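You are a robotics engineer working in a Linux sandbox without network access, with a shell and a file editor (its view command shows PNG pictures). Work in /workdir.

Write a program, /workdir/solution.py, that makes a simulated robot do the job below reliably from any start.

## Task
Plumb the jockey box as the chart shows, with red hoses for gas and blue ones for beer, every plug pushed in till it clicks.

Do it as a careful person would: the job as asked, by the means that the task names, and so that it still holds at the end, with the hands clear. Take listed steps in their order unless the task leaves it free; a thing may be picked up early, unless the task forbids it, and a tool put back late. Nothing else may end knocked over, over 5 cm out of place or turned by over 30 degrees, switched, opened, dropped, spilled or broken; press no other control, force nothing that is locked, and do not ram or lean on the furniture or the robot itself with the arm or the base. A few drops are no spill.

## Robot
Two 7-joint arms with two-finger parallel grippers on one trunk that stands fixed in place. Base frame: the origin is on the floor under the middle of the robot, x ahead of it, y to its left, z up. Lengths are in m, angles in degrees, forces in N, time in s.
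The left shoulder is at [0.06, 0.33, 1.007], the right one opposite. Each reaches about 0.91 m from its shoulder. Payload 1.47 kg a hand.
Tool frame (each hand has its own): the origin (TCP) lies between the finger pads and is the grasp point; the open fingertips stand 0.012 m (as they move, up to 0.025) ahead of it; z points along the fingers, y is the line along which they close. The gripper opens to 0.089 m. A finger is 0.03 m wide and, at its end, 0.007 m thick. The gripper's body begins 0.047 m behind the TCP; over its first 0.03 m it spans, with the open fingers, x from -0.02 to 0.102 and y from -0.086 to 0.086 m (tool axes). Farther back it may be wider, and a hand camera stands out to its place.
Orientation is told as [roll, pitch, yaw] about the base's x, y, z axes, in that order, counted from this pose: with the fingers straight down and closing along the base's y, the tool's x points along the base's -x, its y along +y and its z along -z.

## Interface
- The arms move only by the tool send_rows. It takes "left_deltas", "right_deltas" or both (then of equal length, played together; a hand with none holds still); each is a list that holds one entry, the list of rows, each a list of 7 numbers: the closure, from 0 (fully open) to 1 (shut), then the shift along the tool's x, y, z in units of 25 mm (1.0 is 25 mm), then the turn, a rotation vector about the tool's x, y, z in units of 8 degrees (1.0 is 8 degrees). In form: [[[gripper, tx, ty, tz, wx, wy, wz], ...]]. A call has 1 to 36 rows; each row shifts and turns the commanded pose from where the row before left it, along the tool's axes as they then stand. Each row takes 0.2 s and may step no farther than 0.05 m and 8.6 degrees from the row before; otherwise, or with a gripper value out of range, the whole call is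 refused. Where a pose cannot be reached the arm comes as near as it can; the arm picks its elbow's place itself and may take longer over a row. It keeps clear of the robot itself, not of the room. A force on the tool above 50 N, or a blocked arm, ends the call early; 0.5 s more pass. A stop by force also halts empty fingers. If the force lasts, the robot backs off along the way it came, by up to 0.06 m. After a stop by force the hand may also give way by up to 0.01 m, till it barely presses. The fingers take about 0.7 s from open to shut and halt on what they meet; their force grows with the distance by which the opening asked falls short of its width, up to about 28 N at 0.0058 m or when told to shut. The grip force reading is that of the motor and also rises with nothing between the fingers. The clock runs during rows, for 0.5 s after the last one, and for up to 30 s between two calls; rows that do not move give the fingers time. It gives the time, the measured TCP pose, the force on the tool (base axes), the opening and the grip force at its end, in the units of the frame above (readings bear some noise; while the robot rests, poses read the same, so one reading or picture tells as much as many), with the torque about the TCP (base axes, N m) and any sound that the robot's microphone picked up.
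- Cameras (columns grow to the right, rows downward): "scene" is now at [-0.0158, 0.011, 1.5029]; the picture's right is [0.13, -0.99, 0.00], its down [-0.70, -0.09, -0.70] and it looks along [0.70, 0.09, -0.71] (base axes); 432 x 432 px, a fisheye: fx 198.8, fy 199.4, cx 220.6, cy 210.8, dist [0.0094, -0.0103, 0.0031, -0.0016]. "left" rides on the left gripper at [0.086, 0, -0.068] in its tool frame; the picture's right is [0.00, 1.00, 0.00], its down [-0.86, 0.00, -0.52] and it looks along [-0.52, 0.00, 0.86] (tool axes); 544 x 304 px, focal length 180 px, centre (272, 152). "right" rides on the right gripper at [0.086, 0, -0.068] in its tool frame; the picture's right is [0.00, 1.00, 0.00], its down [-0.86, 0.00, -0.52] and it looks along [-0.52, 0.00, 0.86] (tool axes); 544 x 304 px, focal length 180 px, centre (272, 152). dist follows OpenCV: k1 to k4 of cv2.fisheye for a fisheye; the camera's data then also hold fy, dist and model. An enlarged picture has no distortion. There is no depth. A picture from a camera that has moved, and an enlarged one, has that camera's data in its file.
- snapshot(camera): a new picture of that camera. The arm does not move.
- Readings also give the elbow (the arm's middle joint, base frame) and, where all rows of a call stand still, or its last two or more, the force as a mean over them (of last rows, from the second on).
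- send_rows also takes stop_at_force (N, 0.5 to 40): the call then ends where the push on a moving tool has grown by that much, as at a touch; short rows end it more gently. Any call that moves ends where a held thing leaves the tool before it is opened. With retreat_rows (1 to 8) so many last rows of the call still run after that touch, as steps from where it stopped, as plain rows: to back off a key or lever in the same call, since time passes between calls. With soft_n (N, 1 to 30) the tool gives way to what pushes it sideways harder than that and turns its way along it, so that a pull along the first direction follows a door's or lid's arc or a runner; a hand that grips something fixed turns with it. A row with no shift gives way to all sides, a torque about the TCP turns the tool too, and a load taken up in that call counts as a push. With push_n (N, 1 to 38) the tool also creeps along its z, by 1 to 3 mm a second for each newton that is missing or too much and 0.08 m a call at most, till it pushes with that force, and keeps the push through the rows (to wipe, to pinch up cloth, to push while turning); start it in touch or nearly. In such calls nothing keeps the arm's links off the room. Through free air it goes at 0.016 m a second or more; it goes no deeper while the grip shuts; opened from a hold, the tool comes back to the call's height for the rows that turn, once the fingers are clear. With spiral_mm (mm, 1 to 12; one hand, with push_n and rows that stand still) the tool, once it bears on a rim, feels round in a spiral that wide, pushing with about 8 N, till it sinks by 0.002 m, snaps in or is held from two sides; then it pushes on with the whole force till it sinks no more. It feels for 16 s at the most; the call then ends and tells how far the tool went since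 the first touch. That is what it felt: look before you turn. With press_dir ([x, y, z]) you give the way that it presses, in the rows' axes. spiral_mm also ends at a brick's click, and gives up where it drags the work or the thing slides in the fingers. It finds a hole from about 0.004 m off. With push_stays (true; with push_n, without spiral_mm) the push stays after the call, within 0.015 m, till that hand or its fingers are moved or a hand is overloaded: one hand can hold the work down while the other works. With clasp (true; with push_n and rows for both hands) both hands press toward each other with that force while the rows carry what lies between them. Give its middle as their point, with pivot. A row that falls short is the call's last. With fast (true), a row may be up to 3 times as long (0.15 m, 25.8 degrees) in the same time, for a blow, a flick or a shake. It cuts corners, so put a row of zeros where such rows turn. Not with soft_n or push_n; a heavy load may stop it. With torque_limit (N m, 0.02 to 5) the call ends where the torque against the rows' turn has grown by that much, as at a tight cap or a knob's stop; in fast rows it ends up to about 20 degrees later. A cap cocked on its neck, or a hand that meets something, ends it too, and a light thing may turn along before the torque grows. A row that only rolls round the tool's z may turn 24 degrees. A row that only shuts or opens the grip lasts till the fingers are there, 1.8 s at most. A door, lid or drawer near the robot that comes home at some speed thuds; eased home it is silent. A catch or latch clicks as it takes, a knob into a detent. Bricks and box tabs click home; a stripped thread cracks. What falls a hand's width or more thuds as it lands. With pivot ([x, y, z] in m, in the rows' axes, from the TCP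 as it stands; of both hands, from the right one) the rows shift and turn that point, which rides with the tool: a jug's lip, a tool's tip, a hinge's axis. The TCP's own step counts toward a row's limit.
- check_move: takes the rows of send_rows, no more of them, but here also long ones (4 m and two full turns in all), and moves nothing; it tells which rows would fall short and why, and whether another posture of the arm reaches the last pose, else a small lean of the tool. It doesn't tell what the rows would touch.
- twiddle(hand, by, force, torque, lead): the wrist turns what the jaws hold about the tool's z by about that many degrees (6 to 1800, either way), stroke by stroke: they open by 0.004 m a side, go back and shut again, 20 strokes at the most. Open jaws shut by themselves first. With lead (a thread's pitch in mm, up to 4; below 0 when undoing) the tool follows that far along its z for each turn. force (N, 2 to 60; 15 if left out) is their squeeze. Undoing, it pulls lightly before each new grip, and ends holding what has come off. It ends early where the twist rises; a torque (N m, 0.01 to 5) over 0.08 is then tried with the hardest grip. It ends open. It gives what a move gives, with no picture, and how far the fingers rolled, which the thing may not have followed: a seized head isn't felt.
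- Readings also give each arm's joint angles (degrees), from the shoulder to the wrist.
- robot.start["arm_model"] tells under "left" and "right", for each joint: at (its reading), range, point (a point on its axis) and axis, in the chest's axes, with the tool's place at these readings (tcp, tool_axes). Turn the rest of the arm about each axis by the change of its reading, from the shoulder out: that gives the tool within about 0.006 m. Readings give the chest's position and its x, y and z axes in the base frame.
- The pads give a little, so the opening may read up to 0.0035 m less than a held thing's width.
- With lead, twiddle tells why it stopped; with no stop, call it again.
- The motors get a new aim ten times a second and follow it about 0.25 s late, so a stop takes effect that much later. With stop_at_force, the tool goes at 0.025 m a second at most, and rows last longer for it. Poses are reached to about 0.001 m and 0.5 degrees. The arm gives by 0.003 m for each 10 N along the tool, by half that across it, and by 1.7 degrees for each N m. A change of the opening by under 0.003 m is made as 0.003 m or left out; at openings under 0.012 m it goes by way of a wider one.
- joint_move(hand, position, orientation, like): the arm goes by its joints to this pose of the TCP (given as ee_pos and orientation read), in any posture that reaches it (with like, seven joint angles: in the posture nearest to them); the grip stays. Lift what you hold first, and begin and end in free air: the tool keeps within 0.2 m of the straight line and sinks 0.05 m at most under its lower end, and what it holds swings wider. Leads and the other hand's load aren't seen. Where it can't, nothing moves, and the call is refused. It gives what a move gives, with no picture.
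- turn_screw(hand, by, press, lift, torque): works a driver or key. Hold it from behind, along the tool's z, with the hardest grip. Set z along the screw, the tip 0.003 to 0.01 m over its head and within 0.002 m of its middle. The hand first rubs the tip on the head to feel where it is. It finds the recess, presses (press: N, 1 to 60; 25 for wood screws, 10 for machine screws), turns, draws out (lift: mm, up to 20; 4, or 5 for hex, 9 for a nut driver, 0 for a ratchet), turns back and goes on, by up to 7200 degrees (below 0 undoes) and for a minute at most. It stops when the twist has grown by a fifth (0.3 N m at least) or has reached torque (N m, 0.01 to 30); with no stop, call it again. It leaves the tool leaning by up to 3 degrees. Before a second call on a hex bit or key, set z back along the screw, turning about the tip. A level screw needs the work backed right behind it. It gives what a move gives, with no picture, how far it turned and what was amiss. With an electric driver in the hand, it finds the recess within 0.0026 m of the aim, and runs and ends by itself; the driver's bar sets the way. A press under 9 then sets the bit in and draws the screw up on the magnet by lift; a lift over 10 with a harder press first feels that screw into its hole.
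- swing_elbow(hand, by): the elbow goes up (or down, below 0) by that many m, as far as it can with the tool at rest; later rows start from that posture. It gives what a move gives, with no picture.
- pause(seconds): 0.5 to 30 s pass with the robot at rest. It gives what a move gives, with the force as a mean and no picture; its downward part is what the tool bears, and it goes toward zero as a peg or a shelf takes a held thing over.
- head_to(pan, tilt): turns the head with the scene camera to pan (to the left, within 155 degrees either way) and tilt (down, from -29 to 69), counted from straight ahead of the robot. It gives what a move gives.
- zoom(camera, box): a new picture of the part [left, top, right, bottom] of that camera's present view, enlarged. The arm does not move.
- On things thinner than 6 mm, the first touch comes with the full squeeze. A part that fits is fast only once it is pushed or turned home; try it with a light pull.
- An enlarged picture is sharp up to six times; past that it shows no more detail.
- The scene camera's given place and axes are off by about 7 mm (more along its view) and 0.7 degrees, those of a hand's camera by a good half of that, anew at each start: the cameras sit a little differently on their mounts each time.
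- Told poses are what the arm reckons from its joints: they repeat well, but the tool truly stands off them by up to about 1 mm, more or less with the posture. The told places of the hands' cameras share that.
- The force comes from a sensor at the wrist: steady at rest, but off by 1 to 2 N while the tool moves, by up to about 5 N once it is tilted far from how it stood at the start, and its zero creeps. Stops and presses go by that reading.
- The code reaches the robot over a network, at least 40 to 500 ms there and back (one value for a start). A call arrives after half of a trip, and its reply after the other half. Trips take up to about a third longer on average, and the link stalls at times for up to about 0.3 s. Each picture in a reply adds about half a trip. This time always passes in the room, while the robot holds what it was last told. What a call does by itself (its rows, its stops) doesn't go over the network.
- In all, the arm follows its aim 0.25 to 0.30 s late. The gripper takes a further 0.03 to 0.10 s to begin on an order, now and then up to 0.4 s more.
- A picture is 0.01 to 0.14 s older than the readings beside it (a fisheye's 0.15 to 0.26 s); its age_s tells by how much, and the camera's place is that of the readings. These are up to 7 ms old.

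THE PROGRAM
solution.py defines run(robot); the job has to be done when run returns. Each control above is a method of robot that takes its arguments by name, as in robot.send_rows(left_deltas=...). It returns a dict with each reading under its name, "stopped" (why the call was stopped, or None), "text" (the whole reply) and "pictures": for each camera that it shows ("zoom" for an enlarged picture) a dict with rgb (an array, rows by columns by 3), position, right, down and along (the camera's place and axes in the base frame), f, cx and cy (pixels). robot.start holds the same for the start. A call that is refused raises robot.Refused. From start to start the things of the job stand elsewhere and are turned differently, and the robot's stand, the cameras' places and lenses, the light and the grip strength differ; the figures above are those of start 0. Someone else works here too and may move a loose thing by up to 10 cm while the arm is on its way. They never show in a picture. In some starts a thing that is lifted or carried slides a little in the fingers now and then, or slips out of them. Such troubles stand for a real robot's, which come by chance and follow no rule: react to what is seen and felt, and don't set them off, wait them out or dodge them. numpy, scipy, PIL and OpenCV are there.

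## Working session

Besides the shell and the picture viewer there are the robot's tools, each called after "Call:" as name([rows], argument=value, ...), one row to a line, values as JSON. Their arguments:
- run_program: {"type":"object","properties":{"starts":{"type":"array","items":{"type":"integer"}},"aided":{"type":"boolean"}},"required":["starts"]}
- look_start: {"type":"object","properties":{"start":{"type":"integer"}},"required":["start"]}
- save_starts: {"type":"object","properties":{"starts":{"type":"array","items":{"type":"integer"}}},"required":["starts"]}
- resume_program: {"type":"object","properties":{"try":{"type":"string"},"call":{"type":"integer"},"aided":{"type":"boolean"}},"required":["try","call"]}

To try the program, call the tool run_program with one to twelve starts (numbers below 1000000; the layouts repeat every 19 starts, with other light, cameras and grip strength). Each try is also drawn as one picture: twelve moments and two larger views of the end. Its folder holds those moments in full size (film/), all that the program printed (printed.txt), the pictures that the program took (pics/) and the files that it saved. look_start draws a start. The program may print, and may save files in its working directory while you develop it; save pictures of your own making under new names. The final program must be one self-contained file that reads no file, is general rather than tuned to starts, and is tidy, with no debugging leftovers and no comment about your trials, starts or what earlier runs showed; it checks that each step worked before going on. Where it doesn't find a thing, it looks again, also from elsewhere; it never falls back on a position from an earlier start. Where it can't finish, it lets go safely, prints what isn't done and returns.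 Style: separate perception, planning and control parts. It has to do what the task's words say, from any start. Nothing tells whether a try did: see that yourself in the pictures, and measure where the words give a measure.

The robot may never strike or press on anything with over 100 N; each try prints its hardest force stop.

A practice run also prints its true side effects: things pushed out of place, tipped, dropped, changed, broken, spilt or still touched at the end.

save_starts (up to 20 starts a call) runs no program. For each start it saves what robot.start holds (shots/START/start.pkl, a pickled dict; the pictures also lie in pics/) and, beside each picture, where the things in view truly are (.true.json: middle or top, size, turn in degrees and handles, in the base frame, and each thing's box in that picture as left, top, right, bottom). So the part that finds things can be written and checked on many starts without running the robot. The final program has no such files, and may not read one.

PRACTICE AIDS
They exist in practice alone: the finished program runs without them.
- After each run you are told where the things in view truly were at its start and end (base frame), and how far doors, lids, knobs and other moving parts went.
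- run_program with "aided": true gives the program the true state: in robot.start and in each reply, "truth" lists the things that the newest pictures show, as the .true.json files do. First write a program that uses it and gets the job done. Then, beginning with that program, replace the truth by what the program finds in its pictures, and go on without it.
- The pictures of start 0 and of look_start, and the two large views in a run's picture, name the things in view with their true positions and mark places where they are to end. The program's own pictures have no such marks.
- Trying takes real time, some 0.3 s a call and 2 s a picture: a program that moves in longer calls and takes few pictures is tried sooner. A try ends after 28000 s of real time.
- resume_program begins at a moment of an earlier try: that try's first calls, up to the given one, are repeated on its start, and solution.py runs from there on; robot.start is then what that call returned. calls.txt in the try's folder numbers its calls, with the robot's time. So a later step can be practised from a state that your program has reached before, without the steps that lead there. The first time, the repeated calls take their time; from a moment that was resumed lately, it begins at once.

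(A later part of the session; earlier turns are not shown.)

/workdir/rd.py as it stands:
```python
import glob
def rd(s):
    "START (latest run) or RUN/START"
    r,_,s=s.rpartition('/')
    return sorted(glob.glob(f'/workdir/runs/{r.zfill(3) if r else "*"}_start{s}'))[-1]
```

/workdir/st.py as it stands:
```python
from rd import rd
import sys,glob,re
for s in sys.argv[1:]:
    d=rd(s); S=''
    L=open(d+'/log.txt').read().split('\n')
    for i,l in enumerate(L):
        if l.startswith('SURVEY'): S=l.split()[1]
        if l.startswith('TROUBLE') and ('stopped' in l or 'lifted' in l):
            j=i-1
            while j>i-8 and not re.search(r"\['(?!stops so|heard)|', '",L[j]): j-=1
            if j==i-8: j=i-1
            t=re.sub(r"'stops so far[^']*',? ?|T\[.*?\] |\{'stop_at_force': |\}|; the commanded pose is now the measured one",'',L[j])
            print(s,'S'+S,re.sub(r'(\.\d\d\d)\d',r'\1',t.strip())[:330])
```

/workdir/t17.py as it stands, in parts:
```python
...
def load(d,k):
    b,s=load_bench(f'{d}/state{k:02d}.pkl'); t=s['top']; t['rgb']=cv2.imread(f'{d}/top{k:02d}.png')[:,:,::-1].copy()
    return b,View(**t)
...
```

Call:
run_program(starts=[114,115,117,118,119,126,128,129])

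```text
start 114: the program ran to its end; ended at 2842 s after 1134 calls; force stops 0; side effects: jockey blue hose a on the floor; jockey blue hose b on the floor; jockey red hose b on the floor; jockey red hose a is still touched; picture: runs/028_start114/film.png
truly, at the start (base frame, m): blue hose middle [0.47, 0.097, 0.744]; blue hose plug middle [0.468, 0.443, 0.748], turned 178.0 degrees; blue hose plug middle [0.469, -0.248, 0.748], turned 176.0 degrees; red hose middle [0.511, 0.103, 0.744]; red hose plug middle [0.518, 0.448, 0.748], turned 176.0 degrees; red hose plug middle [0.505, -0.243, 0.748], turned 177.0 degrees; blue hose middle [0.579, 0.021, 0.744]; blue hose plug middle [0.562, 0.367, 0.748], turned 176.0 degrees; blue hose plug middle [0.595, -0.324, 0.748], turned 127.0 degrees; red hose middle [0.6, 0.141, 0.744]; red hose plug middle [0.581, 0.486, 0.748], turned 166.0 degrees; red hose plug middle [0.617, -0.204, 0.748], turned 129.0 degrees
truly, at the end (base frame, m): blue hose middle [0.568, 0.256, 0.819]; blue hose plug middle [0.696, 0.369, 0.918], turned -93.0 degrees; blue hose plug middle [0.676, 0.05, 0.8], turned -93.0 degrees; red hose middle [0.58, 0.012, 0.833]; red hose plug middle [0.691, 0.213, 0.792], turned -77.0 degrees; red hose plug middle [0.702, -0.166, 0.917], turned -77.0 degrees; blue hose middle [0.651, 0.541, 0.007]; blue hose plug middle [0.412, 0.721, 0.009], turned -42.0 degrees; blue hose plug middle [0.783, 0.231, 0.008], turned 4.0 degrees; red hose middle [0.236, -0.057, 0.056]; red hose plug middle [0.086, -0.065, 0.151], turned -173.0 degrees; red hose plug middle [0.445, -0.053, 0.008], turned 40.0 degrees
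the left hand was stopped on its way; trying again
the hose could not be lifted; trying again
the hose could not be lifted; trying again
the left hand was stopped on its way; trying again
the hose could not be lifted; trying again
the hose could not be lifted; trying again
the hose could not be lifted; trying again
the hose could not be lifted; trying again
the left hand was stopped on its way; trying again
the left hand was stopped on its way; trying again
The jockey box is not fully plumbed: no plug is in the red stout socket of the regulator, the blue cider socket of the box, the red stout socket of the keg, the blue cider socket of the keg.

start 115: the program ran to its end; ended at 1728 s after 693 calls; force stops 0; side effects: none; picture: runs/028_start115/film.png
truly, at the start (base frame, m): blue hose middle [0.447, -0.043, 0.744]; blue hose plug middle [0.499, 0.298, 0.748], turned -174.0 degrees; blue hose plug middle [0.393, -0.384, 0.748], turned -172.0 degrees; red hose middle [0.457, 0.243, 0.744]; red hose plug middle [0.532, 0.582, 0.748], turned 152.0 degrees; red hose plug middle [0.392, -0.098, 0.748], turned 167.0 degrees; blue hose middle [0.364, 0.047, 0.744]; blue hose plug middle [0.419, 0.388, 0.748], turned 169.0 degrees; blue hose plug middle [0.308, -0.294, 0.748], turned 167.0 degrees; red hose middle [0.473, 0.157, 0.746]; red hose plug middle [0.446, 0.497, 0.748], turned -35.0 degrees; red hose plug middle [0.471, -0.182, 0.748], turned 174.0 degrees; small cider keg middle [0.576, -0.23, 0.823], turned -88.0 degrees; twin gas regulator middle [0.63, 0.25, 0.873], turned -94.0 degrees
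truly, at the end (base frame, m): blue hose middle [0.462, 0.22, 0.864]; blue hose plug middle [0.554, 0.401, 0.917], turned -60.0 degrees; blue hose plug middle [0.547, 0.042, 0.8], turned -153.0 degrees; red hose middle [0.415, 0.396, 0.858]; red hose plug middle [0.549, 0.452, 0.917], turned -150.0 degrees; red hose plug middle [0.542, 0.288, 0.792], turned 86.0 degrees; blue hose middle [0.445, -0.15, 0.861]; blue hose plug middle [0.549, -0.028, 0.8], turned 89.0 degrees; blue hose plug middle [0.577, -0.255, 0.917], turned -120.0 degrees; red hose middle [0.499, 0.021, 0.843]; red hose plug middle [0.538, 0.224, 0.792], turned 5.0 degrees; red hose plug middle [0.575, -0.203, 0.917], turned -120.0 degrees
the hose could not be lifted; trying again
the plug has slipped in the fingers; trying again
All four hoses are plugged in, each plug with a click.

start 117: the program ran to its end; ended at 1946 s after 875 calls; force stops 0; side effects: none; picture: runs/028_start117/film.png
truly, at the start (base frame, m): blue hose middle [0.45, -0.151, 0.746]; blue hose plug middle [0.383, 0.187, 0.748], turned -166.0 degrees; blue hose plug middle [0.518, -0.488, 0.748], turned 10.0 degrees; red hose middle [0.48, -0.036, 0.749]; red hose plug middle [0.523, 0.29, 0.749], turned -113.0 degrees; red hose plug middle [0.54, -0.37, 0.748], turned -149.0 degrees; blue hose middle [0.466, 0.008, 0.744]; blue hose plug middle [0.463, 0.354, 0.748], turned -173.0 degrees; blue hose plug middle [0.467, -0.337, 0.748], turned -172.0 degrees; red hose middle [0.505, 0.041, 0.744]; red hose plug middle [0.508, 0.381, 0.748], turned 167.0 degrees; red hose plug middle [0.516, -0.301, 0.749], turned 6.0 degrees; twin gas regulator middle [0.682, 0.149, 0.873], turned -90.0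 degrees
truly, at the end (base frame, m): blue hose middle [0.504, 0.161, 0.87]; blue hose plug middle [0.656, 0.297, 0.917], turned -61.0 degrees; blue hose plug middle [0.602, -0.041, 0.8], turned -130.0 degrees; red hose middle [0.486, -0.095, 0.886]; red hose plug middle [0.592, 0.117, 0.792], turned -90.0 degrees; red hose plug middle [0.615, -0.299, 0.917], turned 104.0 degrees; blue hose middle [0.514, -0.177, 0.915]; blue hose plug middle [0.596, -0.111, 0.8], turned 8.0 degrees; blue hose plug middle [0.615, -0.351, 0.917], turned -120.0 degrees; red hose middle [0.523, 0.192, 0.884]; red hose plug middle [0.664, 0.348, 0.917], turned 120.0 degrees; red hose plug middle [0.591, 0.181, 0.792], turned 56.0 degrees
All four hoses are plugged in, each plug with a click.

start 118: the program ran to its end; ended at 3453 s after 1494 calls; force stops 0; side effects: none; picture: runs/028_start118/film.png
truly, at the start (base frame, m): blue hose middle [0.253, -0.181, 0.744]; blue hose plug middle [0.276, 0.153, 0.748], turned 142.0 degrees; blue hose plug middle [0.275, -0.52, 0.748], turned -3.0 degrees; red hose middle [0.327, -0.075, 0.746]; red hose plug middle [0.309, 0.261, 0.748], turned 169.0 degrees; red hose plug middle [0.208, -0.376, 0.749], turned -132.0 degrees; blue hose middle [0.439, -0.229, 0.747]; blue hose plug middle [0.442, 0.11, 0.748], turned 180.0 degrees; blue hose plug middle [0.424, -0.565, 0.748], turned -17.0 degrees; red hose middle [0.405, -0.064, 0.744]; red hose plug middle [0.399, 0.281, 0.748], turned -175.0 degrees; red hose plug middle [0.415, -0.409, 0.748], turned -165.0 degrees; twin gas regulator middle [0.566, 0.055, 0.873], turned -81.0 degrees; small stout keg middle [0.515, 0.23, 0.823], turned -90.0 degrees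; small cider keg middle [0.56, -0.426, 0.823], turned -95.0 degrees; jockey box middle [0.664, -0.197, 0.874], turned -91.0 degrees
truly, at the end (base frame, m): blue hose middle [0.396, 0.029, 0.82]; blue hose plug middle [0.515, 0.204, 0.917], turned -60.0 degrees; blue hose plug middle [0.483, -0.158, 0.8], turned 161.0 degrees; red hose middle [0.42, 0.079, 0.85]; red hose plug middle [0.515, 0.256, 0.917], turned 31.0 degrees; blue hose middle [0.401, -0.35, 0.853]; blue hose plug middle [0.481, -0.228, 0.8], turned 89.0 degrees; blue hose plug middle [0.558, -0.452, 0.917], turned 15.0 degrees; red hose middle [0.443, -0.204, 0.846]; red hose plug middle [0.481, 0.009, 0.792], turned -53.0 degrees; red hose plug middle [0.562, -0.4, 0.917], turned -119.0 degrees
the hose could not be lifted; trying again
the left hand was stopped on its way; trying again
All four hoses are plugged in, each plug with a click.

start 119: the program ran to its end; ended at 1425 s after 581 calls; force stops 0; side effects: jockey red hose a on the floor; jockey red hose b on the floor; picture: runs/028_start119/film.png
truly, at the start (base frame, m): blue hose middle [0.424, -0.164, 0.744]; blue hose plug middle [0.359, 0.172, 0.748], turned -158.0 degrees; blue hose plug middle [0.492, -0.5, 0.748], turned -162.0 degrees; red hose middle [0.441, 0.119, 0.747]; red hose plug middle [0.496, 0.457, 0.748], turned 166.0 degrees; red hose plug middle [0.353, -0.204, 0.749], turned -124.0 degrees; blue hose middle [0.504, -0.123, 0.744]; blue hose plug middle [0.459, 0.216, 0.748], turned 132.0 degrees; blue hose plug middle [0.579, -0.459, 0.748], turned 25.0 degrees; red hose middle [0.45, -0.032, 0.748]; red hose plug middle [0.483, 0.291, 0.748], turned -180.0 degrees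; red hose plug middle [0.259, -0.249, 0.707], turned -140.0 degrees; twin gas regulator middle [0.685, 0.161, 0.873], turned -87.0 degrees; small stout keg middle [0.606, 0.34, 0.823], turned -90.0 degrees
truly, at the end (base frame, m): blue hose middle [0.503, -0.248, 0.857]; blue hose plug middle [0.561, -0.116, 0.8], turned 89.0 degrees; blue hose plug middle [0.655, -0.344, 0.917], turned -121.0 degrees; red hose middle [0.541, -0.086, 0.86]; red hose plug middle [0.596, 0.124, 0.792], turned -54.0 degrees; red hose plug middle [0.648, -0.292, 0.917], turned -120.0 degrees; blue hose middle [0.483, 0.143, 0.85]; blue hose plug middle [0.606, 0.314, 0.917], turned -59.0 degrees; blue hose plug middle [0.559, -0.046, 0.8], turned 93.0 degrees; red hose middle [0.233, 0.501, 0.004]; red hose plug middle [0.077, 0.336, 0.008], turned -42.0 degrees; red hose plug middle [0.239, 0.354, 0.008], turned 131.0 degrees
the plug has slipped in the fingers; trying again
the plug has slipped in the fingers; trying again
the plug has slipped in the fingers; trying again
The jockey box is not fully plumbed: no plug is in the red stout socket of the regulator, the red stout socket of the keg.

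start 126: the program ran to its end; ended at 1071 s after 468 calls; force stops 0; side effects: none; picture: runs/028_start126/film.png
truly, at the start (base frame, m): blue hose middle [0.417, 0.048, 0.746]; blue hose plug middle [0.437, 0.394, 0.748], turned -124.0 degrees; blue hose plug middle [0.392, -0.298, 0.748], turned -172.0 degrees; red hose middle [0.423, 0.016, 0.744]; red hose plug middle [0.38, 0.357, 0.748], turned -163.0 degrees; red hose plug middle [0.464, -0.325, 0.748], turned -167.0 degrees; blue hose middle [0.502, 0.105, 0.744]; blue hose plug middle [0.503, 0.451, 0.748], turned 178.0 degrees; blue hose plug middle [0.5, -0.24, 0.748], turned 175.0 degrees; red hose middle [0.617, 0.197, 0.744]; red hose plug middle [0.658, 0.534, 0.748], turned 93.0 degrees; red hose plug middle [0.589, -0.144, 0.748], turned 173.0 degrees
truly, at the end (base frame, m): blue hose middle [0.537, -0.184, 0.862]; blue hose plug middle [0.651, -0.069, 0.8], turned -67.0 degrees; blue hose plug middle [0.662, -0.299, 0.917], turned -120.0 degrees; red hose middle [0.517, 0.354, 0.852]; red hose plug middle [0.653, 0.41, 0.917], turned -59.0 degrees; red hose plug middle [0.637, 0.232, 0.792], turned -95.0 degrees; blue hose middle [0.583, 0.193, 0.836]; blue hose plug middle [0.656, 0.358, 0.917], turned -59.0 degrees; blue hose plug middle [0.654, 0.001, 0.8], turned -166.0 degrees; red hose middle [0.609, -0.043, 0.836]; red hose plug middle [0.634, 0.168, 0.792], turned -53.0 degrees; red hose plug middle [0.663, -0.247, 0.917], turned -120.0 degrees
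All four hoses are plugged in, each plug with a click.

start 128: the program ran to its end; ended at 1747 s after 775 calls; force stops 0; side effects: none; picture: runs/028_start128/film.png
truly, at the start (base frame, m): blue hose middle [0.334, -0.092, 0.744]; blue hose plug middle [0.314, 0.254, 0.748], turned -179.0 degrees; blue hose plug middle [0.35, -0.437, 0.748], turned 179.0 degrees; red hose middle [0.371, 0.06, 0.744]; red hose plug middle [0.369, 0.405, 0.748], turned 178.0 degrees; red hose plug middle [0.373, -0.286, 0.748], turned 178.0 degrees; blue hose middle [0.531, -0.109, 0.744]; blue hose plug middle [0.494, 0.235, 0.748], turned 177.0 degrees; blue hose plug middle [0.565, -0.452, 0.748], turned 9.0 degrees; red hose middle [0.469, 0.061, 0.744]; red hose plug middle [0.485, 0.406, 0.748], turned 175.0 degrees; red hose plug middle [0.454, -0.284, 0.748], turned 175.0 degrees; twin gas regulator middle [0.614, 0.211, 0.873], turned -89.0 degrees; small cider keg middle [0.577, -0.266, 0.829], turned -92.0 degrees; small stout keg middle [0.591, 0.382, 0.823], turned -85.0 degrees; jockey box middle [0.711, -0.03, 0.874], turned -87.0 degrees
truly, at the end (base frame, m): blue hose middle [0.432, -0.199, 0.861]; blue hose plug middle [0.531, -0.075, 0.8], turned -70.0 degrees; blue hose plug middle [0.569, -0.292, 0.917], turned -120.0 degrees; red hose middle [0.446, 0.369, 0.847]; red hose plug middle [0.589, 0.407, 0.917], turned -60.0 degrees; red hose plug middle [0.523, 0.242, 0.792], turned -114.0 degrees; blue hose middle [0.491, 0.194, 0.835]; blue hose plug middle [0.593, 0.355, 0.917], turned 30.0 degrees; blue hose plug middle [0.527, -0.005, 0.8], turned -87.0 degrees; red hose middle [0.502, -0.042, 0.834]; red hose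 plug middle [0.524, 0.177, 0.792], turned 86.0 degrees; red hose plug middle [0.571, -0.24, 0.917], turned -121.0 degrees
the fingertips did not come down on the table; trying again
the hose could not be lifted; trying again
All four hoses are plugged in, each plug with a click.

start 129: the program ran to its end; ended at 2284 s after 939 calls; force stops 0; side effects: none; picture: runs/028_start129/film.png
truly, at the start (base frame, m): blue hose middle [0.326, -0.138, 0.745]; blue hose plug middle [0.295, 0.207, 0.748], turned 158.0 degrees; blue hose plug middle [0.368, -0.481, 0.749], turned -28.0 degrees; red hose middle [0.376, -0.032, 0.746]; red hose plug middle [0.359, 0.311, 0.748], turned -168.0 degrees; red hose plug middle [0.393, -0.375, 0.748], turned -3.0 degrees; blue hose middle [0.373, -0.239, 0.744]; blue hose plug middle [0.423, 0.1, 0.748], turned 158.0 degrees; blue hose plug middle [0.329, -0.579, 0.748], turned 175.0 degrees; red hose middle [0.467, 0.022, 0.744]; red hose plug middle [0.482, 0.367, 0.748], turned 175.0 degrees; red hose plug middle [0.453, -0.324, 0.748], turned 175.0 degrees; twin gas regulator middle [0.608, 0.056, 0.873], turned -91.0 degrees; small stout keg middle [0.575, 0.227, 0.823], turned -91.0 degrees
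truly, at the end (base frame, m): blue hose middle [0.436, 0.046, 0.853]; blue hose plug middle [0.574, 0.2, 0.917], turned -30.0 degrees; blue hose plug middle [0.502, -0.146, 0.8], turned -72.0 degrees; red hose middle [0.474, 0.169, 0.842]; red hose plug middle [0.575, 0.252, 0.917], turned 121.0 degrees; red hose plug middle [0.518, 0.089, 0.792], turned 51.0 degrees; blue hose middle [0.431, -0.339, 0.855]; blue hose plug middle [0.503, -0.216, 0.8], turned 90.0 degrees; blue hose plug middle [0.585, -0.436, 0.917], turned -75.0 degrees; red hose middle [0.474, -0.179, 0.859]; red hose plug middle [0.517, 0.025, 0.792], turned -39.0 degrees; red hose plug middle [0.581, -0.385, 0.917], turned -151.0 degrees
the left hand was stopped on its way; trying again
the left hand was stopped on its way; trying again
the right hand was stopped on its way; trying again
the fingertips did not come down on the table; trying again
the right hand was stopped on its way; trying again
All four hoses are plugged in, each plug with a click.
```

```bash
cd /workdir && python sm.py 114 119 | cut -c1-330
```

```text
== 028_start114
 S1@67 L r(.58,.48,93)>(.56,.52,90)
 S2@100 NONE L r(.52,.44,89)>reg-cider & R r(.50,-.23,-91) o27>keg-cider@-120 P5+ P7+
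 S3@175 NONE R b(.47,-.24,-90)>box-stout & L b(.47,.43,91)>keg-stout@120 P5+ P6+
 S4@249 NONE L r hose.27(.60,.12,291) o26>(.49,.13,270)
 S5@283 L r hose.08(.62,-.00,117 flip) o26>(.50,-.04,90) !left hand was stopped on its way! s12
 S6@320 R b(.59,-.32,-87)>(.56,-.44,-90)
 S7@352 L b(.56,.23,91)>box-cider & R b(.57,-.44,-90)>keg-cider@-120 !hose could not be lifted! s15
 S8@402 L b(.56,.23,81)>box-cider & R b(.56,-.44,-87)>keg-cider@-120 !hose could not be lifted! s16
 S9@454 L b(.56,.23,81)>(.46,.30,90) !left hand was stopped on its way! s18
 S10@490 L b(.56,.24,65)>box-cider & R b(.56,-.40,-91)>keg-cider@-120 !hose could not be lifted! s19
 S11@543 L b(.56,.24,59)>box-cider & R b(.56,-.40,-87)>keg-cider@-120 !hose could not be lifted! s20
 S12@595 R b(.56,-.40,-267 flip)>(.50,-.40,-270)
 S13@629 L b(.55,.25,41)>box-cider & R b(.50,-.40,-95)>keg-cider@-120 !hose could not be lifted! s23
 S14@681 L b(.54,.25,32)>box-cider & R b(.50,-.40,-95)>keg-cider@-120 !hose could not be lifted! s24
 S15@733 L b(.54,.25,206 flip)>(.44,.30,270) !left hand was stopped on its way! s26
 S16@771 R b(.50,-.41,-90,r-17) o27>(.43,-.14,-170)
 S17@808 L r hose.15(.60,.30,98) o26>(.52,.52,110) !left hand was stopped on its way! s30
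 S18@844 R r hose.12(.49,-.04,-48) o26>(.50,-.20,-90)
 S19@877 R r(.51,-.32,-93)>(.44,-.06,-210)
 S20@911 R r hose.04(.44,-.17,-137) o26>(.47,-.43,-90)
 S21@943 R r(.47,-.49,-98)>(.44,.12,-210)
 S22@976 L r(.45,.11,96)>(.44,.18,130)
 S23@1009 L r(.45,.17,80)>(.43,.22,130)
 S24@1042 L r(.41,.19,47)>(.43,.28,110)
 S25@1075 !NOPLAN!
 S26@1087 !NOPLAN!
 S27@1099 !NOPLAN!
 S28@1111 !NOPLAN!
 S29@1123 !NOPLAN!
 S30@1135 NONE
== 028_start119
 S1@64 L r(.48,.28,97) o27>(.43,.40,90)
 S2@97 L r(.49,.45,80)>reg-cider & R r(.36,-.20,-119)>keg-cider@-120 P5+ P5+
 S3@170 R b(.58,-.45,-79,r9) o27>box-stout & L b(.46,.21,93)>keg-stout@120 h0.27 [0.2 1.2 9.1] -24.5 !plug has slipped in fingers! s07
 S4@226 R b(.57,-.45,-74,r9) o27>box-stout@17 & L b(.46,.21,94)>keg-stout@120 h0.24 [-0.1 1.4 8.7] -21.8 !plug has slipped in fingers! s09
 S5@281 R b(.57,-.44,-253 flip)>(.55,-.48,-250)
 S6@314 R b(.55,-.48,-70)>box-stout@-17 & L b(.45,.19,96)>keg-stout@120 P5+ P5+
 S7@387 L b(.36,.16,93)>box-cider & R b(.49,-.49,-78)>keg-cider@-120 h0.22 [0.6 0.4 8.4] -20.9 !plug has slipped in fingers! s16
 S8@443 L b(.36,.17,93)>box-cider@17 & R b(.49,-.49,-75)>keg-cider@-120 h0.21 [ 0.4 0.8 -1.7] 0.9 P7+ P7+
 S9@522 !NOPLAN!
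 S10@534 !NOPLAN!
 S11@546 !NOPLAN!
 S12@558 !NOPLAN!
 S13@570 !NOPLAN!
 S14@582
```

```bash
cd /workdir && python sm.py 115 117 118 126 128 129 | cut -c1-260; cat svm.py scm.py
```

```text
== 028_start115
 S1@67 R r(.39,-.09,-92 TIP)>(.34,-.36,-90)
 S2@114 L r(.44,.49,92,r-9) o27>(.37,.52,110)x
 S3@148 R b(.39,-.37,-100)>(.35,-.50,-90)
 S4@182 L r(.37,.52,110)>reg-cider & R r(.47,-.14,-90)>keg-cider@-120 P5+ P5+
 S5@257 R b(.35,-.50,-91)>box-stout & L b(.47,.16,86) o23>keg-stout@120 P5+ P4+
 S6@330 L b(.42,.38,81)>box-cider & R b(.31,-.28,-100)>keg-cider@-120 !hose could not be lifted! s14
 S7@382 L b(.35,.38,91)>box-cider & R b(.31,-.29,-100)>keg-cider@-120 h0.26 [ 0. -0.6 -1.9] -10.9 !plug has slipped in fingers! s16
 S8@438 L b(.34,.38,89)>box-cider@17 & R b(.30,-.29,-100)>keg-cider@-120 h0.23 [ 0.2 -0.5 -0.6] -2.0 P6+ P5+
 S9@514 R r(.34,-.36,-91)>(.35,-.46,-90)
 S10@548 R r hose.21(.40,.00,-106 flip) o26>(.31,.01,-90)
 S11@582 NONE L r hose.15(.33,.07,54) o26>(.31,.15,90)
 S12@615 R r(.36,-.38,-88)>reg-stout@17 & L r(.31,.30,90)>keg-stout@120 P8+ h0.34 [ 0.1 -0. -0.3] -7.0 P5+
 S13@694
== 028_start117
 S1@67 L r(.52,.28,70 TIP)>(.47,.44,90)
 S2@112 R b(.52,-.48,-78)>box-stout & L b(.38,.18,102)>keg-stout@120 P5+ P7+
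 S3@186 R b(.47,-.33,-88)>(.46,-.40,-90)
 S4@218 L r(.47,.44,96)>(.47,.48,90)
 S5@250 L r(.47,.48,92)>(.47,.54,90)
 S6@283 L r(.47,.54,91)>(.50,.58,90)
 S7@316 L r hose.24(.52,.14,102 flip) o26>(.44,.08,70)
 S8@349 L r(.47,.50,100)>(.46,.58,90)
 S9@381 R r(.57,-.08,-246,r-24 flip) o27>(.41,-.10,-270)
 S10@420 L r(.46,.57,92)>reg-cider & R r(.41,-.10,-97)>keg-cider@-120 P5+ P5+
 S11@493 L b(.44,.27,98)>box-cider & R b(.46,-.40,-90)>keg-cider@-120 h0.22 [ 0.1 1.1 -1.1] 0.4 P6+ P5+
 S12@566 L r(.51,.40,88)>(.50,.46,90)
 S13@599 L r(.50,.46,91)>(.50,.50,90)
 S14@632 L r hose.23(.52,.05,88 flip) o26>(.41,.06,70)
 S15@665 NONE L r(.55,.35,287,r24 flip) o27>(.56,.54,270)
 S16@704 L r(.56,.54,93)>(.53,.60,90)
 S17@736 R r hose.09(.55,.02,-67) o26>(.42,.00,-110)
 S18@768 L r hose.04(.54,.48,108) o26>(.49,.48,110)
 S19@800 R r(.37,-.09,-131)>reg-stout & L r(.47,.52,108)>keg-stout@120 P7+ P6+
 S20@876
== 028_start118
 S1@64 R b(.42,-.56,-101)>(.43,-.62,-90)
 S2@96 R b(.43,-.62,-90)>(.38,-.66,-90)
 S3@130 L b(.44,.01,95,r-17) o27>(.31,-.02,110)
 S4@167 L r(.31,.25,101)>(.31,.42,90)
 S5@199 L r(.40,.27,93,r-17) o27>(.25,.50,90)
 S6@235 R b(.27,-.52,-92)>box-stout & L b(.27,.14,74)>keg-stout@120 P5+ P4+
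 S7@307 L r(.31,.42,92)>(.31,.48,90)
 S8@340 L r(.31,.48,93)>(.58,.48,70)
 S9@372 L r hose.04(.21,-.02,38 flip) o26>(.28,-.06,70)
 S10@404 R b(.39,-.58,-86)>(.38,-.64,-90)
 S11@437 R b hose.24(.38,-.20,-75 flip) o26>(.31,-.10,-70)
 S12@469 R r hose.12(.41,-.02,-105) o26>(.35,-.06,-90)
 S13@502 L r(.59,.49,54)>(.64,.50,50)
 S14@534 L r(.63,.50,52)>(.70,.50,50)
 S15@566 L r hose.20(.55,.37,35) o26>(.59,.40,50)
 S16@598 NONE R r hose.12(.42,-.05,-94) o26>(.35,-.08,-90)
 S17@631 NONE R r hose.10(.43,-.09,-79) o26>(.35,-.09,-90)
 S18@663 NONE R r hose.12(.41,-.09,-76) o26>(.35,-.12,-90)
 S19@696 NONE L r hose.17(.41,.18,244,r11) o18>(.28,.08,250)
 S20@728 NONE L r(.35,.44,86)>(.44,.48,70)
 S21@760 NONE R r hose.15(.32,.16,-76) o26>(.34,-.07,-90)
 S22@793 L r(.30,.45,102)>(.31,.50,90)
 S23@826 L r hose.21(.37,.02,80 flip) o26>(.35,-.07,90)
 S24@860 L r(.32,.41,89)>(.32,.46,90)
 S25@893 L r(.32,.46,91)>(.25,.50,90)
 S26@926 R r hose.33(.31,.16,-75) o26>(.34,-.07,-90)
 S27@959 L r(.25,.25,146)>(.32,.38,90) !hose could not be lifted! s54
 S28@989 L r(.25,.28,134)>(.29,.42,90)
 S29@1020 L r(.29,.42,91)>(.26,.48,90)
 S30@1053 L r(.43,.38,70)>reg-cider & R r(.44,-.26,-51)>keg-cider@-120 P8+ P5+
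 S31@1130 L b hose.21(.28,-.11,70) o26>(.25,-.03,90)
 S32@1163 R r(.43,-.31,-68)>reg-stout & L r(.25,.34,101)>keg-stout@120 P6+ P5+
 S33@1237 R b(.38,-.47,-63)>(.49,-.66,-70)
 S34@1270 R b hose.17(.33,-.18,-70 flip) o26>(.28,-.12,-70)
 S35@1302 R b(.26,.05,-90 flip)>(.26,.20,-90)
 S36@1335 L b(.27,.20,88)>box-cider & R b(.42,-.46,-76)>keg-cider@-120 P21-11.5 !left hand was stopped on its way! s74
 S37@1417 L b(.27,.20,89)>box-cider@-17 & R b(.42,-.46,-79)>keg-cider@-120 P7+ P7+
 S38@1495
== 028_start126
 S1@67 R r hose.04(.60,-.09,-97,r11 TIP) o18>(.50,-.35,-90)
 S2@113 R r(.51,-.40,-88)>(.50,-.54,-90)
 S3@147 L r(.59,.13,85)>reg-cider & R r(.50,-.54,-91)>keg-cider@-120 P5+ m1.0 m1.0 P6+
 S4@233 R b(.50,-.23,-91)>box-stout & L b(.50,.44,90)>keg-stout@120 h0.23 [ 0.4 -1. -1.5] 0.2 P5+ P6+
 S5@311 L b(.44,.38,92)>box-cider & R b(.39,-.29,-84)>keg-cider@-120 h0.25 [ 4.8 -0.7 -2.6] 0.1 P8+ P6+
 S6@391 R r(.46,-.32,-83)>reg-stout@17 & L r(.38,.35,98)>keg-stout@120 h0.23 [ 0.5 -0.9 -1.2] -2.4 P6+ P6+
 S7@469
== 028_start128
 S1@67 L b(.49,.23,97,r-24 TIP) o27>(.41,.52,90)
 S2@118 L b(.41,.52,93)>(.40,.56,90)
 S3@151 L b(.40,.56,92)>(.40,.60,90)
 S4@184 L b(.40,.60,92)>(.38,.64,90)
 S5@218 L b hose.20(.48,.17,105,r-11 flip) o18>(.43,.11,90) !fingertips did not come down on table! s10
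 S6@243 L b(.38,.64,91)>(.29,.66,110)
 S7@277 L b hose.27(.44,.28,116 flip) o26>(.37,.20,110)
 S8@310 L b hose.13(.44,.09,121 flip) o26>(.43,.01,90)
 S9@343 R r(.45,-.27,-93,r17) o27>(.40,-.42,-90)
 S10@382 L r(.47,.25,91,r-9) o27>reg-cider & R r(.40,-.42,-93)>keg-cider@-120 h0.21 [ 0.4 0.7 -1.4] 0.7 P5+ P7+
 S11@460 R b(.43,-.13,-93)>box-stout & L b(.30,.53,108)>keg-stout@120 P5+ P4+
 S12@534 L b(.31,.24,94)>box-cider & R b(.35,-.43,-87)>keg-cider@-120 !hose could not be lifted! s25
 S13@585 L b(.31,.25,94)>box-cider & R b(.35,-.43,-87)>keg-cider@-120 h0.23 [ 0.2 1. -1.5] 0.0 P9+ P4+
 S14@664 R r(.37,-.28,-271 flip)>(.37,-.42,-270)
 S15@699 R r(.37,-.42,-90)>reg-stout & L r(.37,.26,95)>keg-stout@120 P7+ P5+
 S16@776
== 028_start129
 S1@64 L r(.48,.36,88)>(.46,.40,90)
 S2@98 L r(.46,.40,91)>(.44,.44,90)
 S3@133 L r(.44,.44,91)>(.43,.48,90)
 S4@167 R r(.46,-.19,-86,r17) o27>(.31,-.28,-90)
 S5@205 L r(.44,.37,99)>reg-cider & R r(.31,-.28,-96)>keg-cider@-120 P7+ P5+
 S6@281 L r(.36,.30,94)>(.38,.44,90)
 S7@315 L r(.38,.44,91)>(.41,.48,90)
 S8@349 L r hose.29(.39,.09,96 flip) o26>(.31,-.15,90) !left hand was stopped on its way! s16
 S9@373 L r hose.30(.39,.11,88 flip) o26>(.31,-.15,90) !left hand was stopped on its way! s17
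 S10@397 R r hose.29(.39,.09,-85) o26>(.31,-.15,-90) !right hand was stopped on its way! s18
 S11@421 L r hose.27(.40,.08,102 flip) o18>(.31,-.15,90) !fingertips did not come down on table! s19
 S12@446 R r hose.27(.40,.08,-78) o26>(.31,-.15,-90) !right hand was stopped on its way! s20
 S13@470 L r hose.32(.39,.12,82 flip) o26>(.31,-.15,90)
 S14@504 R r(.39,-.44,-73) o27>reg-stout & L r(.35,.21,82)>keg-stout@120 P7+ P6+
 S15@581 NONE R b hose.09(.36,-.39,-87) o18>(.38,-.47,-90)
 S16@615 NONE R b(.39,-.56,-82)>box-stout & L b(.30,.11,94)>keg-stout@150 P6+ P7+
 S17@694 NONE R b(.33,-.57,-98)>(.47,-.60,-90)
 S18@728 R b hose.32(.41,-.25,-63 flip) o26>(.31,-.29,-90)
 S19@761 R b hose.18(.34,-.16,-114 flip) o26>(.31,-.07,-90)
 S20@793 R b(.42,-.56,-76)>(.44,-.62,-70)
 S21@827 L b hose.17(.34,-.12,89) o26>(.31,-.05,90)
 S22@861 L b(.30,.11,95)>box-cider & R b(.42,-.55,-73)>keg-cider@-120 P8+ P5+
 S23@940
from rd import rd
import sys,glob,cv2,numpy as np
d=rd(sys.argv[1])
ks=[int(k) for k in sys.argv[2:]] or range(1,len(glob.glob(d+'/sv*.jpg'))+1)
cols=2 if len(ks)<=4 else 3 if len(ks)<=12 else 4
W=1680//cols; ims=[]
for k in ks:
    a=cv2.imread(f'{d}/sv{k:02d}.jpg')[120:900,150:1550]
    a=cv2.resize(a,(W,int(W*780/1400)),interpolation=cv2.INTER_AREA); cv2.putText(a,str(k),(5,25),0,0.8,(0,255,255),2); ims.append(a)
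while len(ims)%cols: ims.append(ims[0]*0)
cv2.imwrite('/workdir/v/sv.png',np.vstack([np.hstack(ims[i:i+cols]) for i in range(0,len(ims),cols)]))
from rd import rd
import sys,glob,cv2,numpy as np
ims=[]
for a in sys.argv[1:]:
    s,ks=a.split(':'); d=rd(s)
    for k in ks.split(','):
        im=cv2.imread(f'{d}/scene{int(k):02d}.jpg'); im=cv2.resize(im,(560,402),interpolation=cv2.INTER_AREA); cv2.putText(im,f'{s}:{k}',(5,25),0,0.8,(0,255,255),2); ims.append(im)
cols=3 if len(ims)!=4 else 2
while len(ims)%cols: ims.append(ims[0]*0)
cv2.imwrite('/workdir/v/sc.png',np.vstack([np.hstack(ims[i:i+cols]) for i in range(0,len(ims),cols)]))
```

```bash
cd /workdir && python svm.py 114 1 2 3 4 5 6 7 13 16 17 18 19 && python scm.py 114:12,15,16,18,23,26 119:7,16,17 && ls -la --time-style=full-iso runs/028_start114/log.txt runs/028_start118/log.txt runs/028_start126/log.txt runs/028_start126/top01.png
```

```text
-rw-r--r-- 1 agent agent  108597 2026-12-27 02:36:38.706854080 +0000 runs/028_start114/log.txt
-rw-r--r-- 1 agent agent  140858 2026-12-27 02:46:19.594881850 +0000 runs/028_start118/log.txt
-rw-r--r-- 1 agent agent   48529 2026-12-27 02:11:43.182782585 +0000 runs/028_start126/log.txt
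-rw-r--r-- 1 agent agent 1663520 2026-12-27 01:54:18.986732666 +0000 runs/028_start126/top01.png
```

View /workdir/v/sv.png

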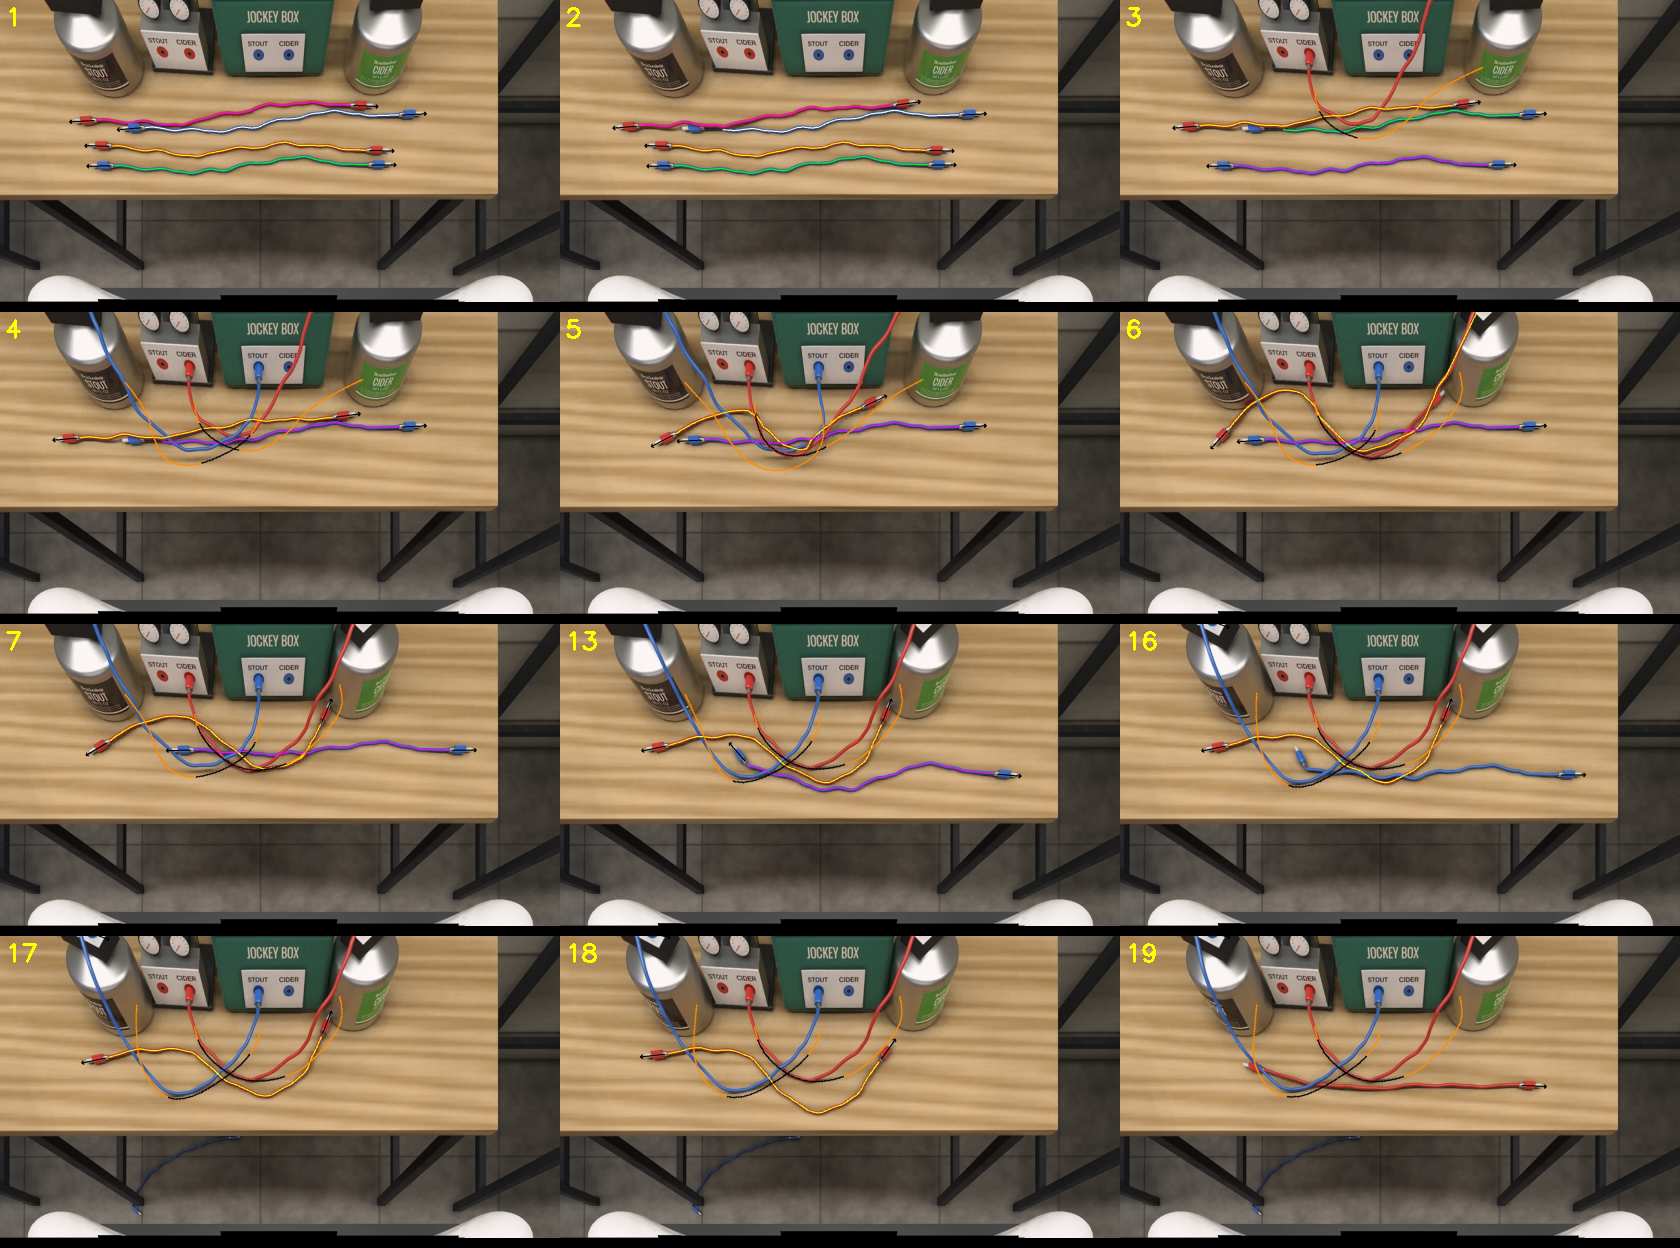

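View /workdir/v/sc.png

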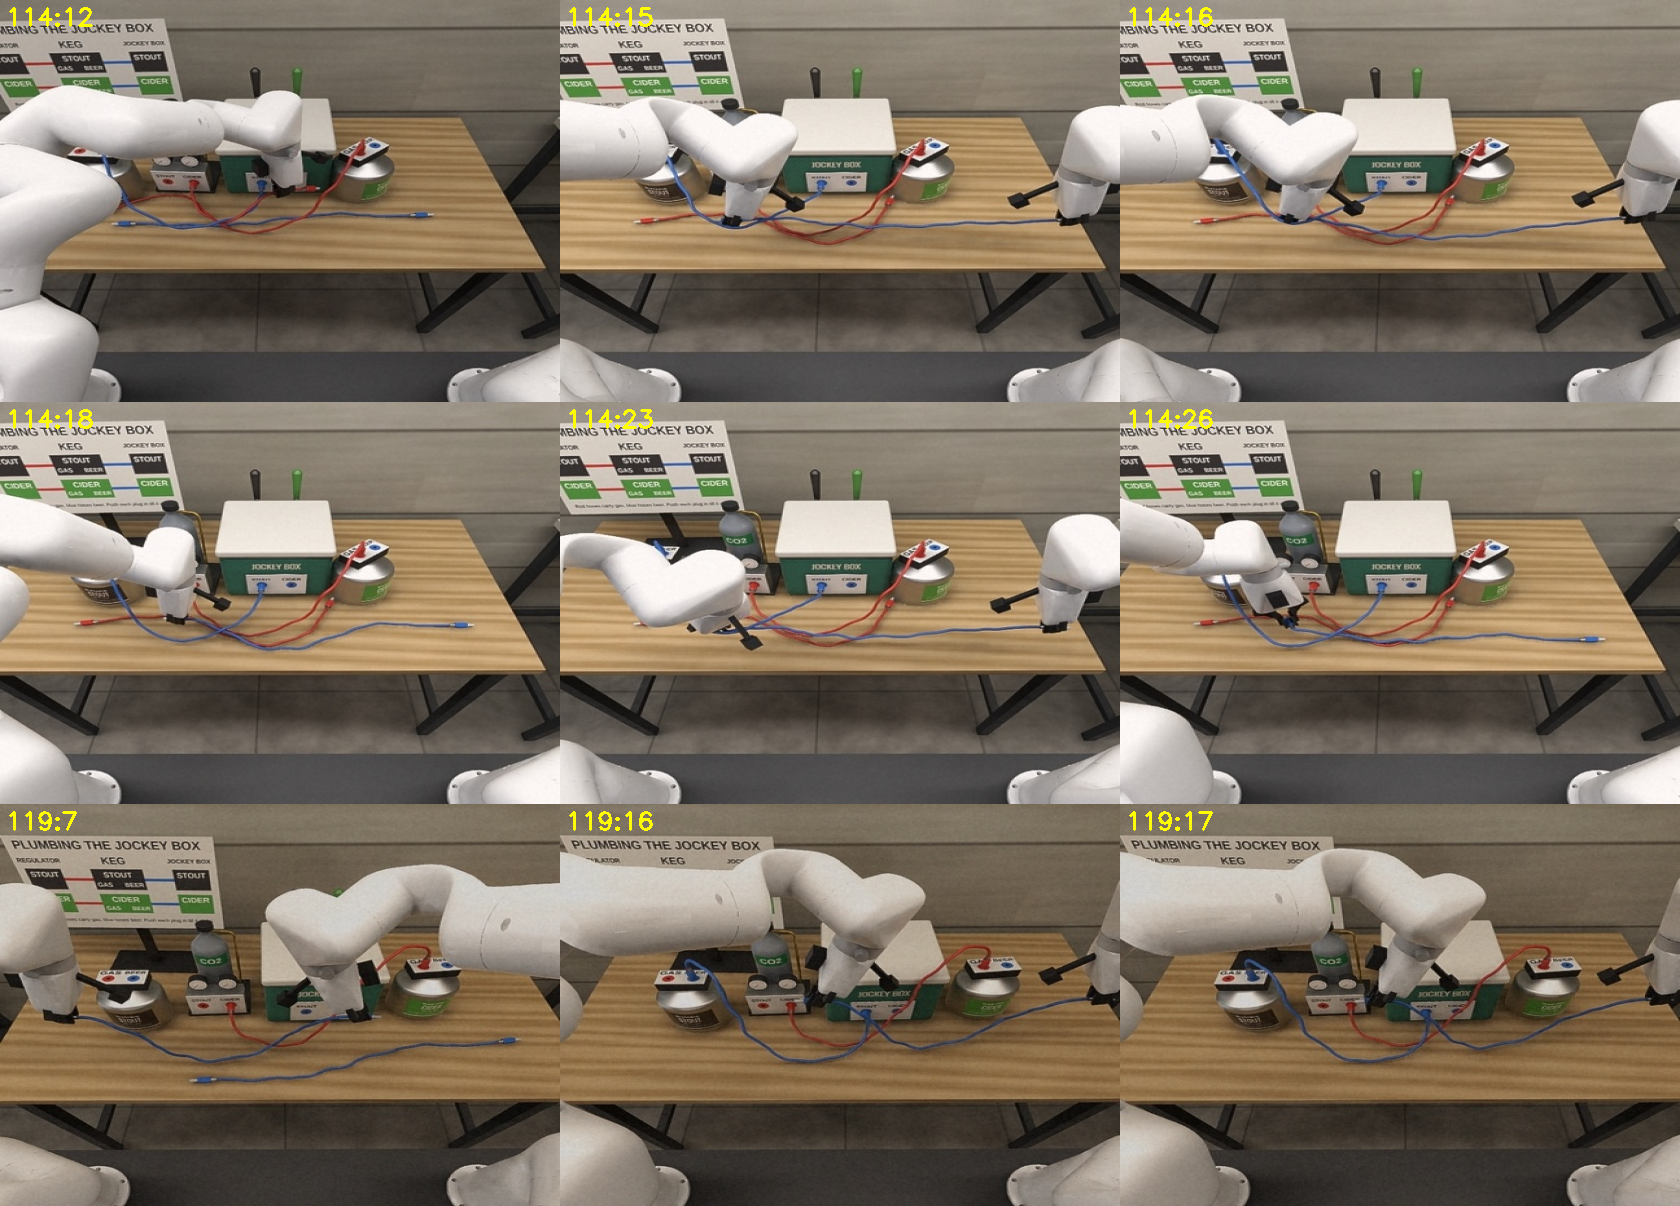

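```bash
cd /workdir && python svm.py 119 1 2 3 && python - <<'EOF'
import cv2,pickle,numpy as np,glob
a=cv2.imread('v/sv.png'); a=cv2.resize(a,None,fx=0.72,fy=0.72,interpolation=cv2.INTER_AREA)
h,w=a.shape[0]//2,a.shape[1]//2
import re
ims=[]
for s,ks in (('119',(3,7)),('115',(5,))):
    for k in ks:
        v=pickle.load(open(f'runs/028_start{s}/held{k:02d}.pkl','rb'))['view']['rgb'][:,:,::-1]; ims.append(v)
sc=[cv2.imread(f'runs/028_start119/scene{k:02d}.jpg') for k in (3,)]
a[h:2*h,w:2*w]=cv2.resize(sc[0],(w,h),interpolation=cv2.INTER_AREA)
row=np.hstack([cv2.resize(i,(a.shape[1]//3,225),interpolation=cv2.INTER_AREA) for i in ims])
cv2.imwrite('v/a.png',np.vstack([a[:,:row.shape[1]],row]))
EOF
grep -n "held0\|ring" runs/028_start119/log.txt | cut -c1-110 | head -16; python st.py 115 128 129 118 114 | cut -c1-175
```

```text
74:   ring 0.88 [-0.   0.3  0. ] plug 0.33 [ 0.2  0.9 -1.2] 0.9
75:   held01 standoff [35.  0. -0.] call 126
93:   ring 0.94 [0.3 0.5 0. ] plug 0.34 [ 0.1  2.1 -0.5] 2.6
94:   held02 standoff [35.   0.   0.8] call 144
144:   ring 0.83 [-0.   0.7 -1.2] plug 0.27 [0.2 1.2 9.1] -24.5
145:   held03 standoff [35.   0.  -3.5] call 201
191:   ring 0.8 [-0.   0.8 -0.7] plug 0.24 [-0.1  1.4  8.7] -21.8
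192:   held04 standoff [35.   0.  -3.7] call 256
260:   ring 0.7 [-0.   0.4 -1.9] plug 0.28 [ 0.7  0.9 -0.5] 0.3
261:   held05 standoff [35.  0. -1.] call 343
279:   ring 0.87 [-0.   0.1  0. ] plug 0.33 [ 0.3 -1.3 -0. ] 0.4
280:   held06 standoff [35.   0.   0.6] call 361
330:   ring 0.71 [ 0.  -0.2 -1.4] plug 0.22 [0.6 0.4 8.4] -20.9
331:   held07 standoff [35.   0.  -1.2] call 418
378:   ring 0.69 [ 0.  -0.1 -1.7] plug 0.21 [ 0.4  0.8 -1.7] 0.9
379:   held08 standoff [35.   0.  -1.2] call 474
115 S6 t824.5 r [0.309, -0.265, 0.860] [-0.2, -16.1, -99.3] F[1.1, 0.3, -0.2] w0.016 q[16, -28, 9, 158, -10, 60, -51] 8 ['heard: thud', 'stopped in row 5 (left hand): the held
128 S12 t1214.5 r [0.342, -0.409, 0.829] [0.0, -16.0, -86.9] F[-0.3, -0.4, 0.4] w0.0 q[19, -28, -26, 163, -39, 48, -70] 8 ['stopped in row 4 (right hand): the held thing left 
129 S8 t759.8 l [0.391, 0.091, 0.752] [0.0, -0.1, 90.8] F[0.0, 0.5, -0.3] w0.025 q[22, 10, 13, 142, -5, 28, -50] 4 ["stopped in row 2 (left hand): the force on the tool change
129 S9 t827.2 l [0.391, 0.104, 0.75] [-0.2, 0.3, 90.1] F[-0.1, 0.3, 0.1] w0.025 q[25, 9, 9, 144, -3, 27, -54] 4 ["stopped in row 2 (left hand): the force on the tool changed b
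129 S10 t892.7 r [0.392, 0.092, 0.752] [0.0, 0.1, -88.0] F[-0.4, -0.3, 0.1] w0.025 q[32, 30, 21, 112, -16, 40, -29] 4 ["stopped in row 2 (right hand): the force on the tool ch
129 S12 t1032.0 r [0.394, 0.078, 0.753] [0.2, 0.3, -76.5] F[0.4, -0.3, 0.2] w0.025 q[32, 29, 20, 115, -15, 38, -43] 4 ["stopped in row 2 (right hand): the force on the tool ch
118 S27 t2159.6 l [0.249, 0.247, 0.787] [0.3, -9.5, 145.8] F[0.4, -0.3, 0.2] w0.0 q[2, -31, 28, 171, 17, 48, -22] 8 ['stopped in row 2 (left hand): the held thing left the too
118 S36 t3150.0 l [0.456, -0.228, 0.804] [-0.6, -18.9, -1.1] F[-5.1, -1.8, 1.2] w0.017 q[27, 55, 49, 79, -64, 63, -90] 10 ["stopped in row 1 (left hand): the force on the tool
114 S5 t727.5 l [0.615, 0.004, 0.823] [-0.4, 0.2, 117.0] F[-0.2, -0.4, -0.7] w0.005 q[28, 41, 3, 79, -2, 60, -31] 10
114 S7 t917.5 r [0.460, -0.418, 0.885] [-0.3, -15.9, -89.6] F[0.4, 0.5, -0.4] w0.016 q[55, -14, -57, 136, -34, 56, -72] 8 ["stopped in row 7 (left hand): the force on the tool
114 S8 t1067.6 r [0.456, -0.417, 0.899] [-0.1, -15.8, -87.0] F[0.4, 0.3, -0.4] w0.016 q[55, -19, -56, 136, -37, 60, -72] 8 ["stopped in row 8 (left hand): the force on the too
114 S9 t1196.4 l [0.553, 0.228, 0.785] [0.5, -9.9, 80.7] F[-0.6, 0.2, -0.6] w0.016 q[34, 22, -20, 119, -4, 42, -81] 10
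114 S10 t1306.0 r [0.456, -0.387, 0.880] [-0.3, -15.9, -90.3] F[0.9, 0.3, -0.9] w0.016 q[49, -12, -47, 137, -30, 56, -69] 8 ["stopped in row 7 (left hand): the force on the to
114 S11 t1454.9 r [0.454, -0.388, 0.879] [0.1, -16.3, -87.1] F[1.2, 0.2, -1.2] w0.016 q[51, -14, -49, 139, -33, 55, -70] 8 ["stopped in row 7 (left hand): the force on the too
114 S13 t1680.5 r [0.451, -0.389, 0.875] [0.1, -15.5, -94.7] F[1.4, 0.5, -1.0] w0.016 q[34, -9, -34, 138, -26, 54, -68] 8 ["stopped in row 6 (left hand): the force on the tool
114 S14 t1827.5 r [0.449, -0.389, 0.875] [-0.3, -16.1, -94.9] F[0.9, 0.3, -1.2] w0.016 q[34, -9, -34, 138, -26, 55, -68] 8 ["stopped in row 6 (left hand): the force on the too
114 S15 t1956.4 l [0.538, 0.247, 0.786] [0.5, -9.7, -153.4] F[0.2, 0.5, -0.6] w0.016 q[10, 22, -3, 116, 9, 51, 28] 10
114 S17 t2141.6 l [0.601, 0.289, 0.847] [0.3, 0.4, 98.8] F[0.5, 0.1, 0.0] w0.006 q[30, 22, -29, 108, 14, 54, -86] 10
```

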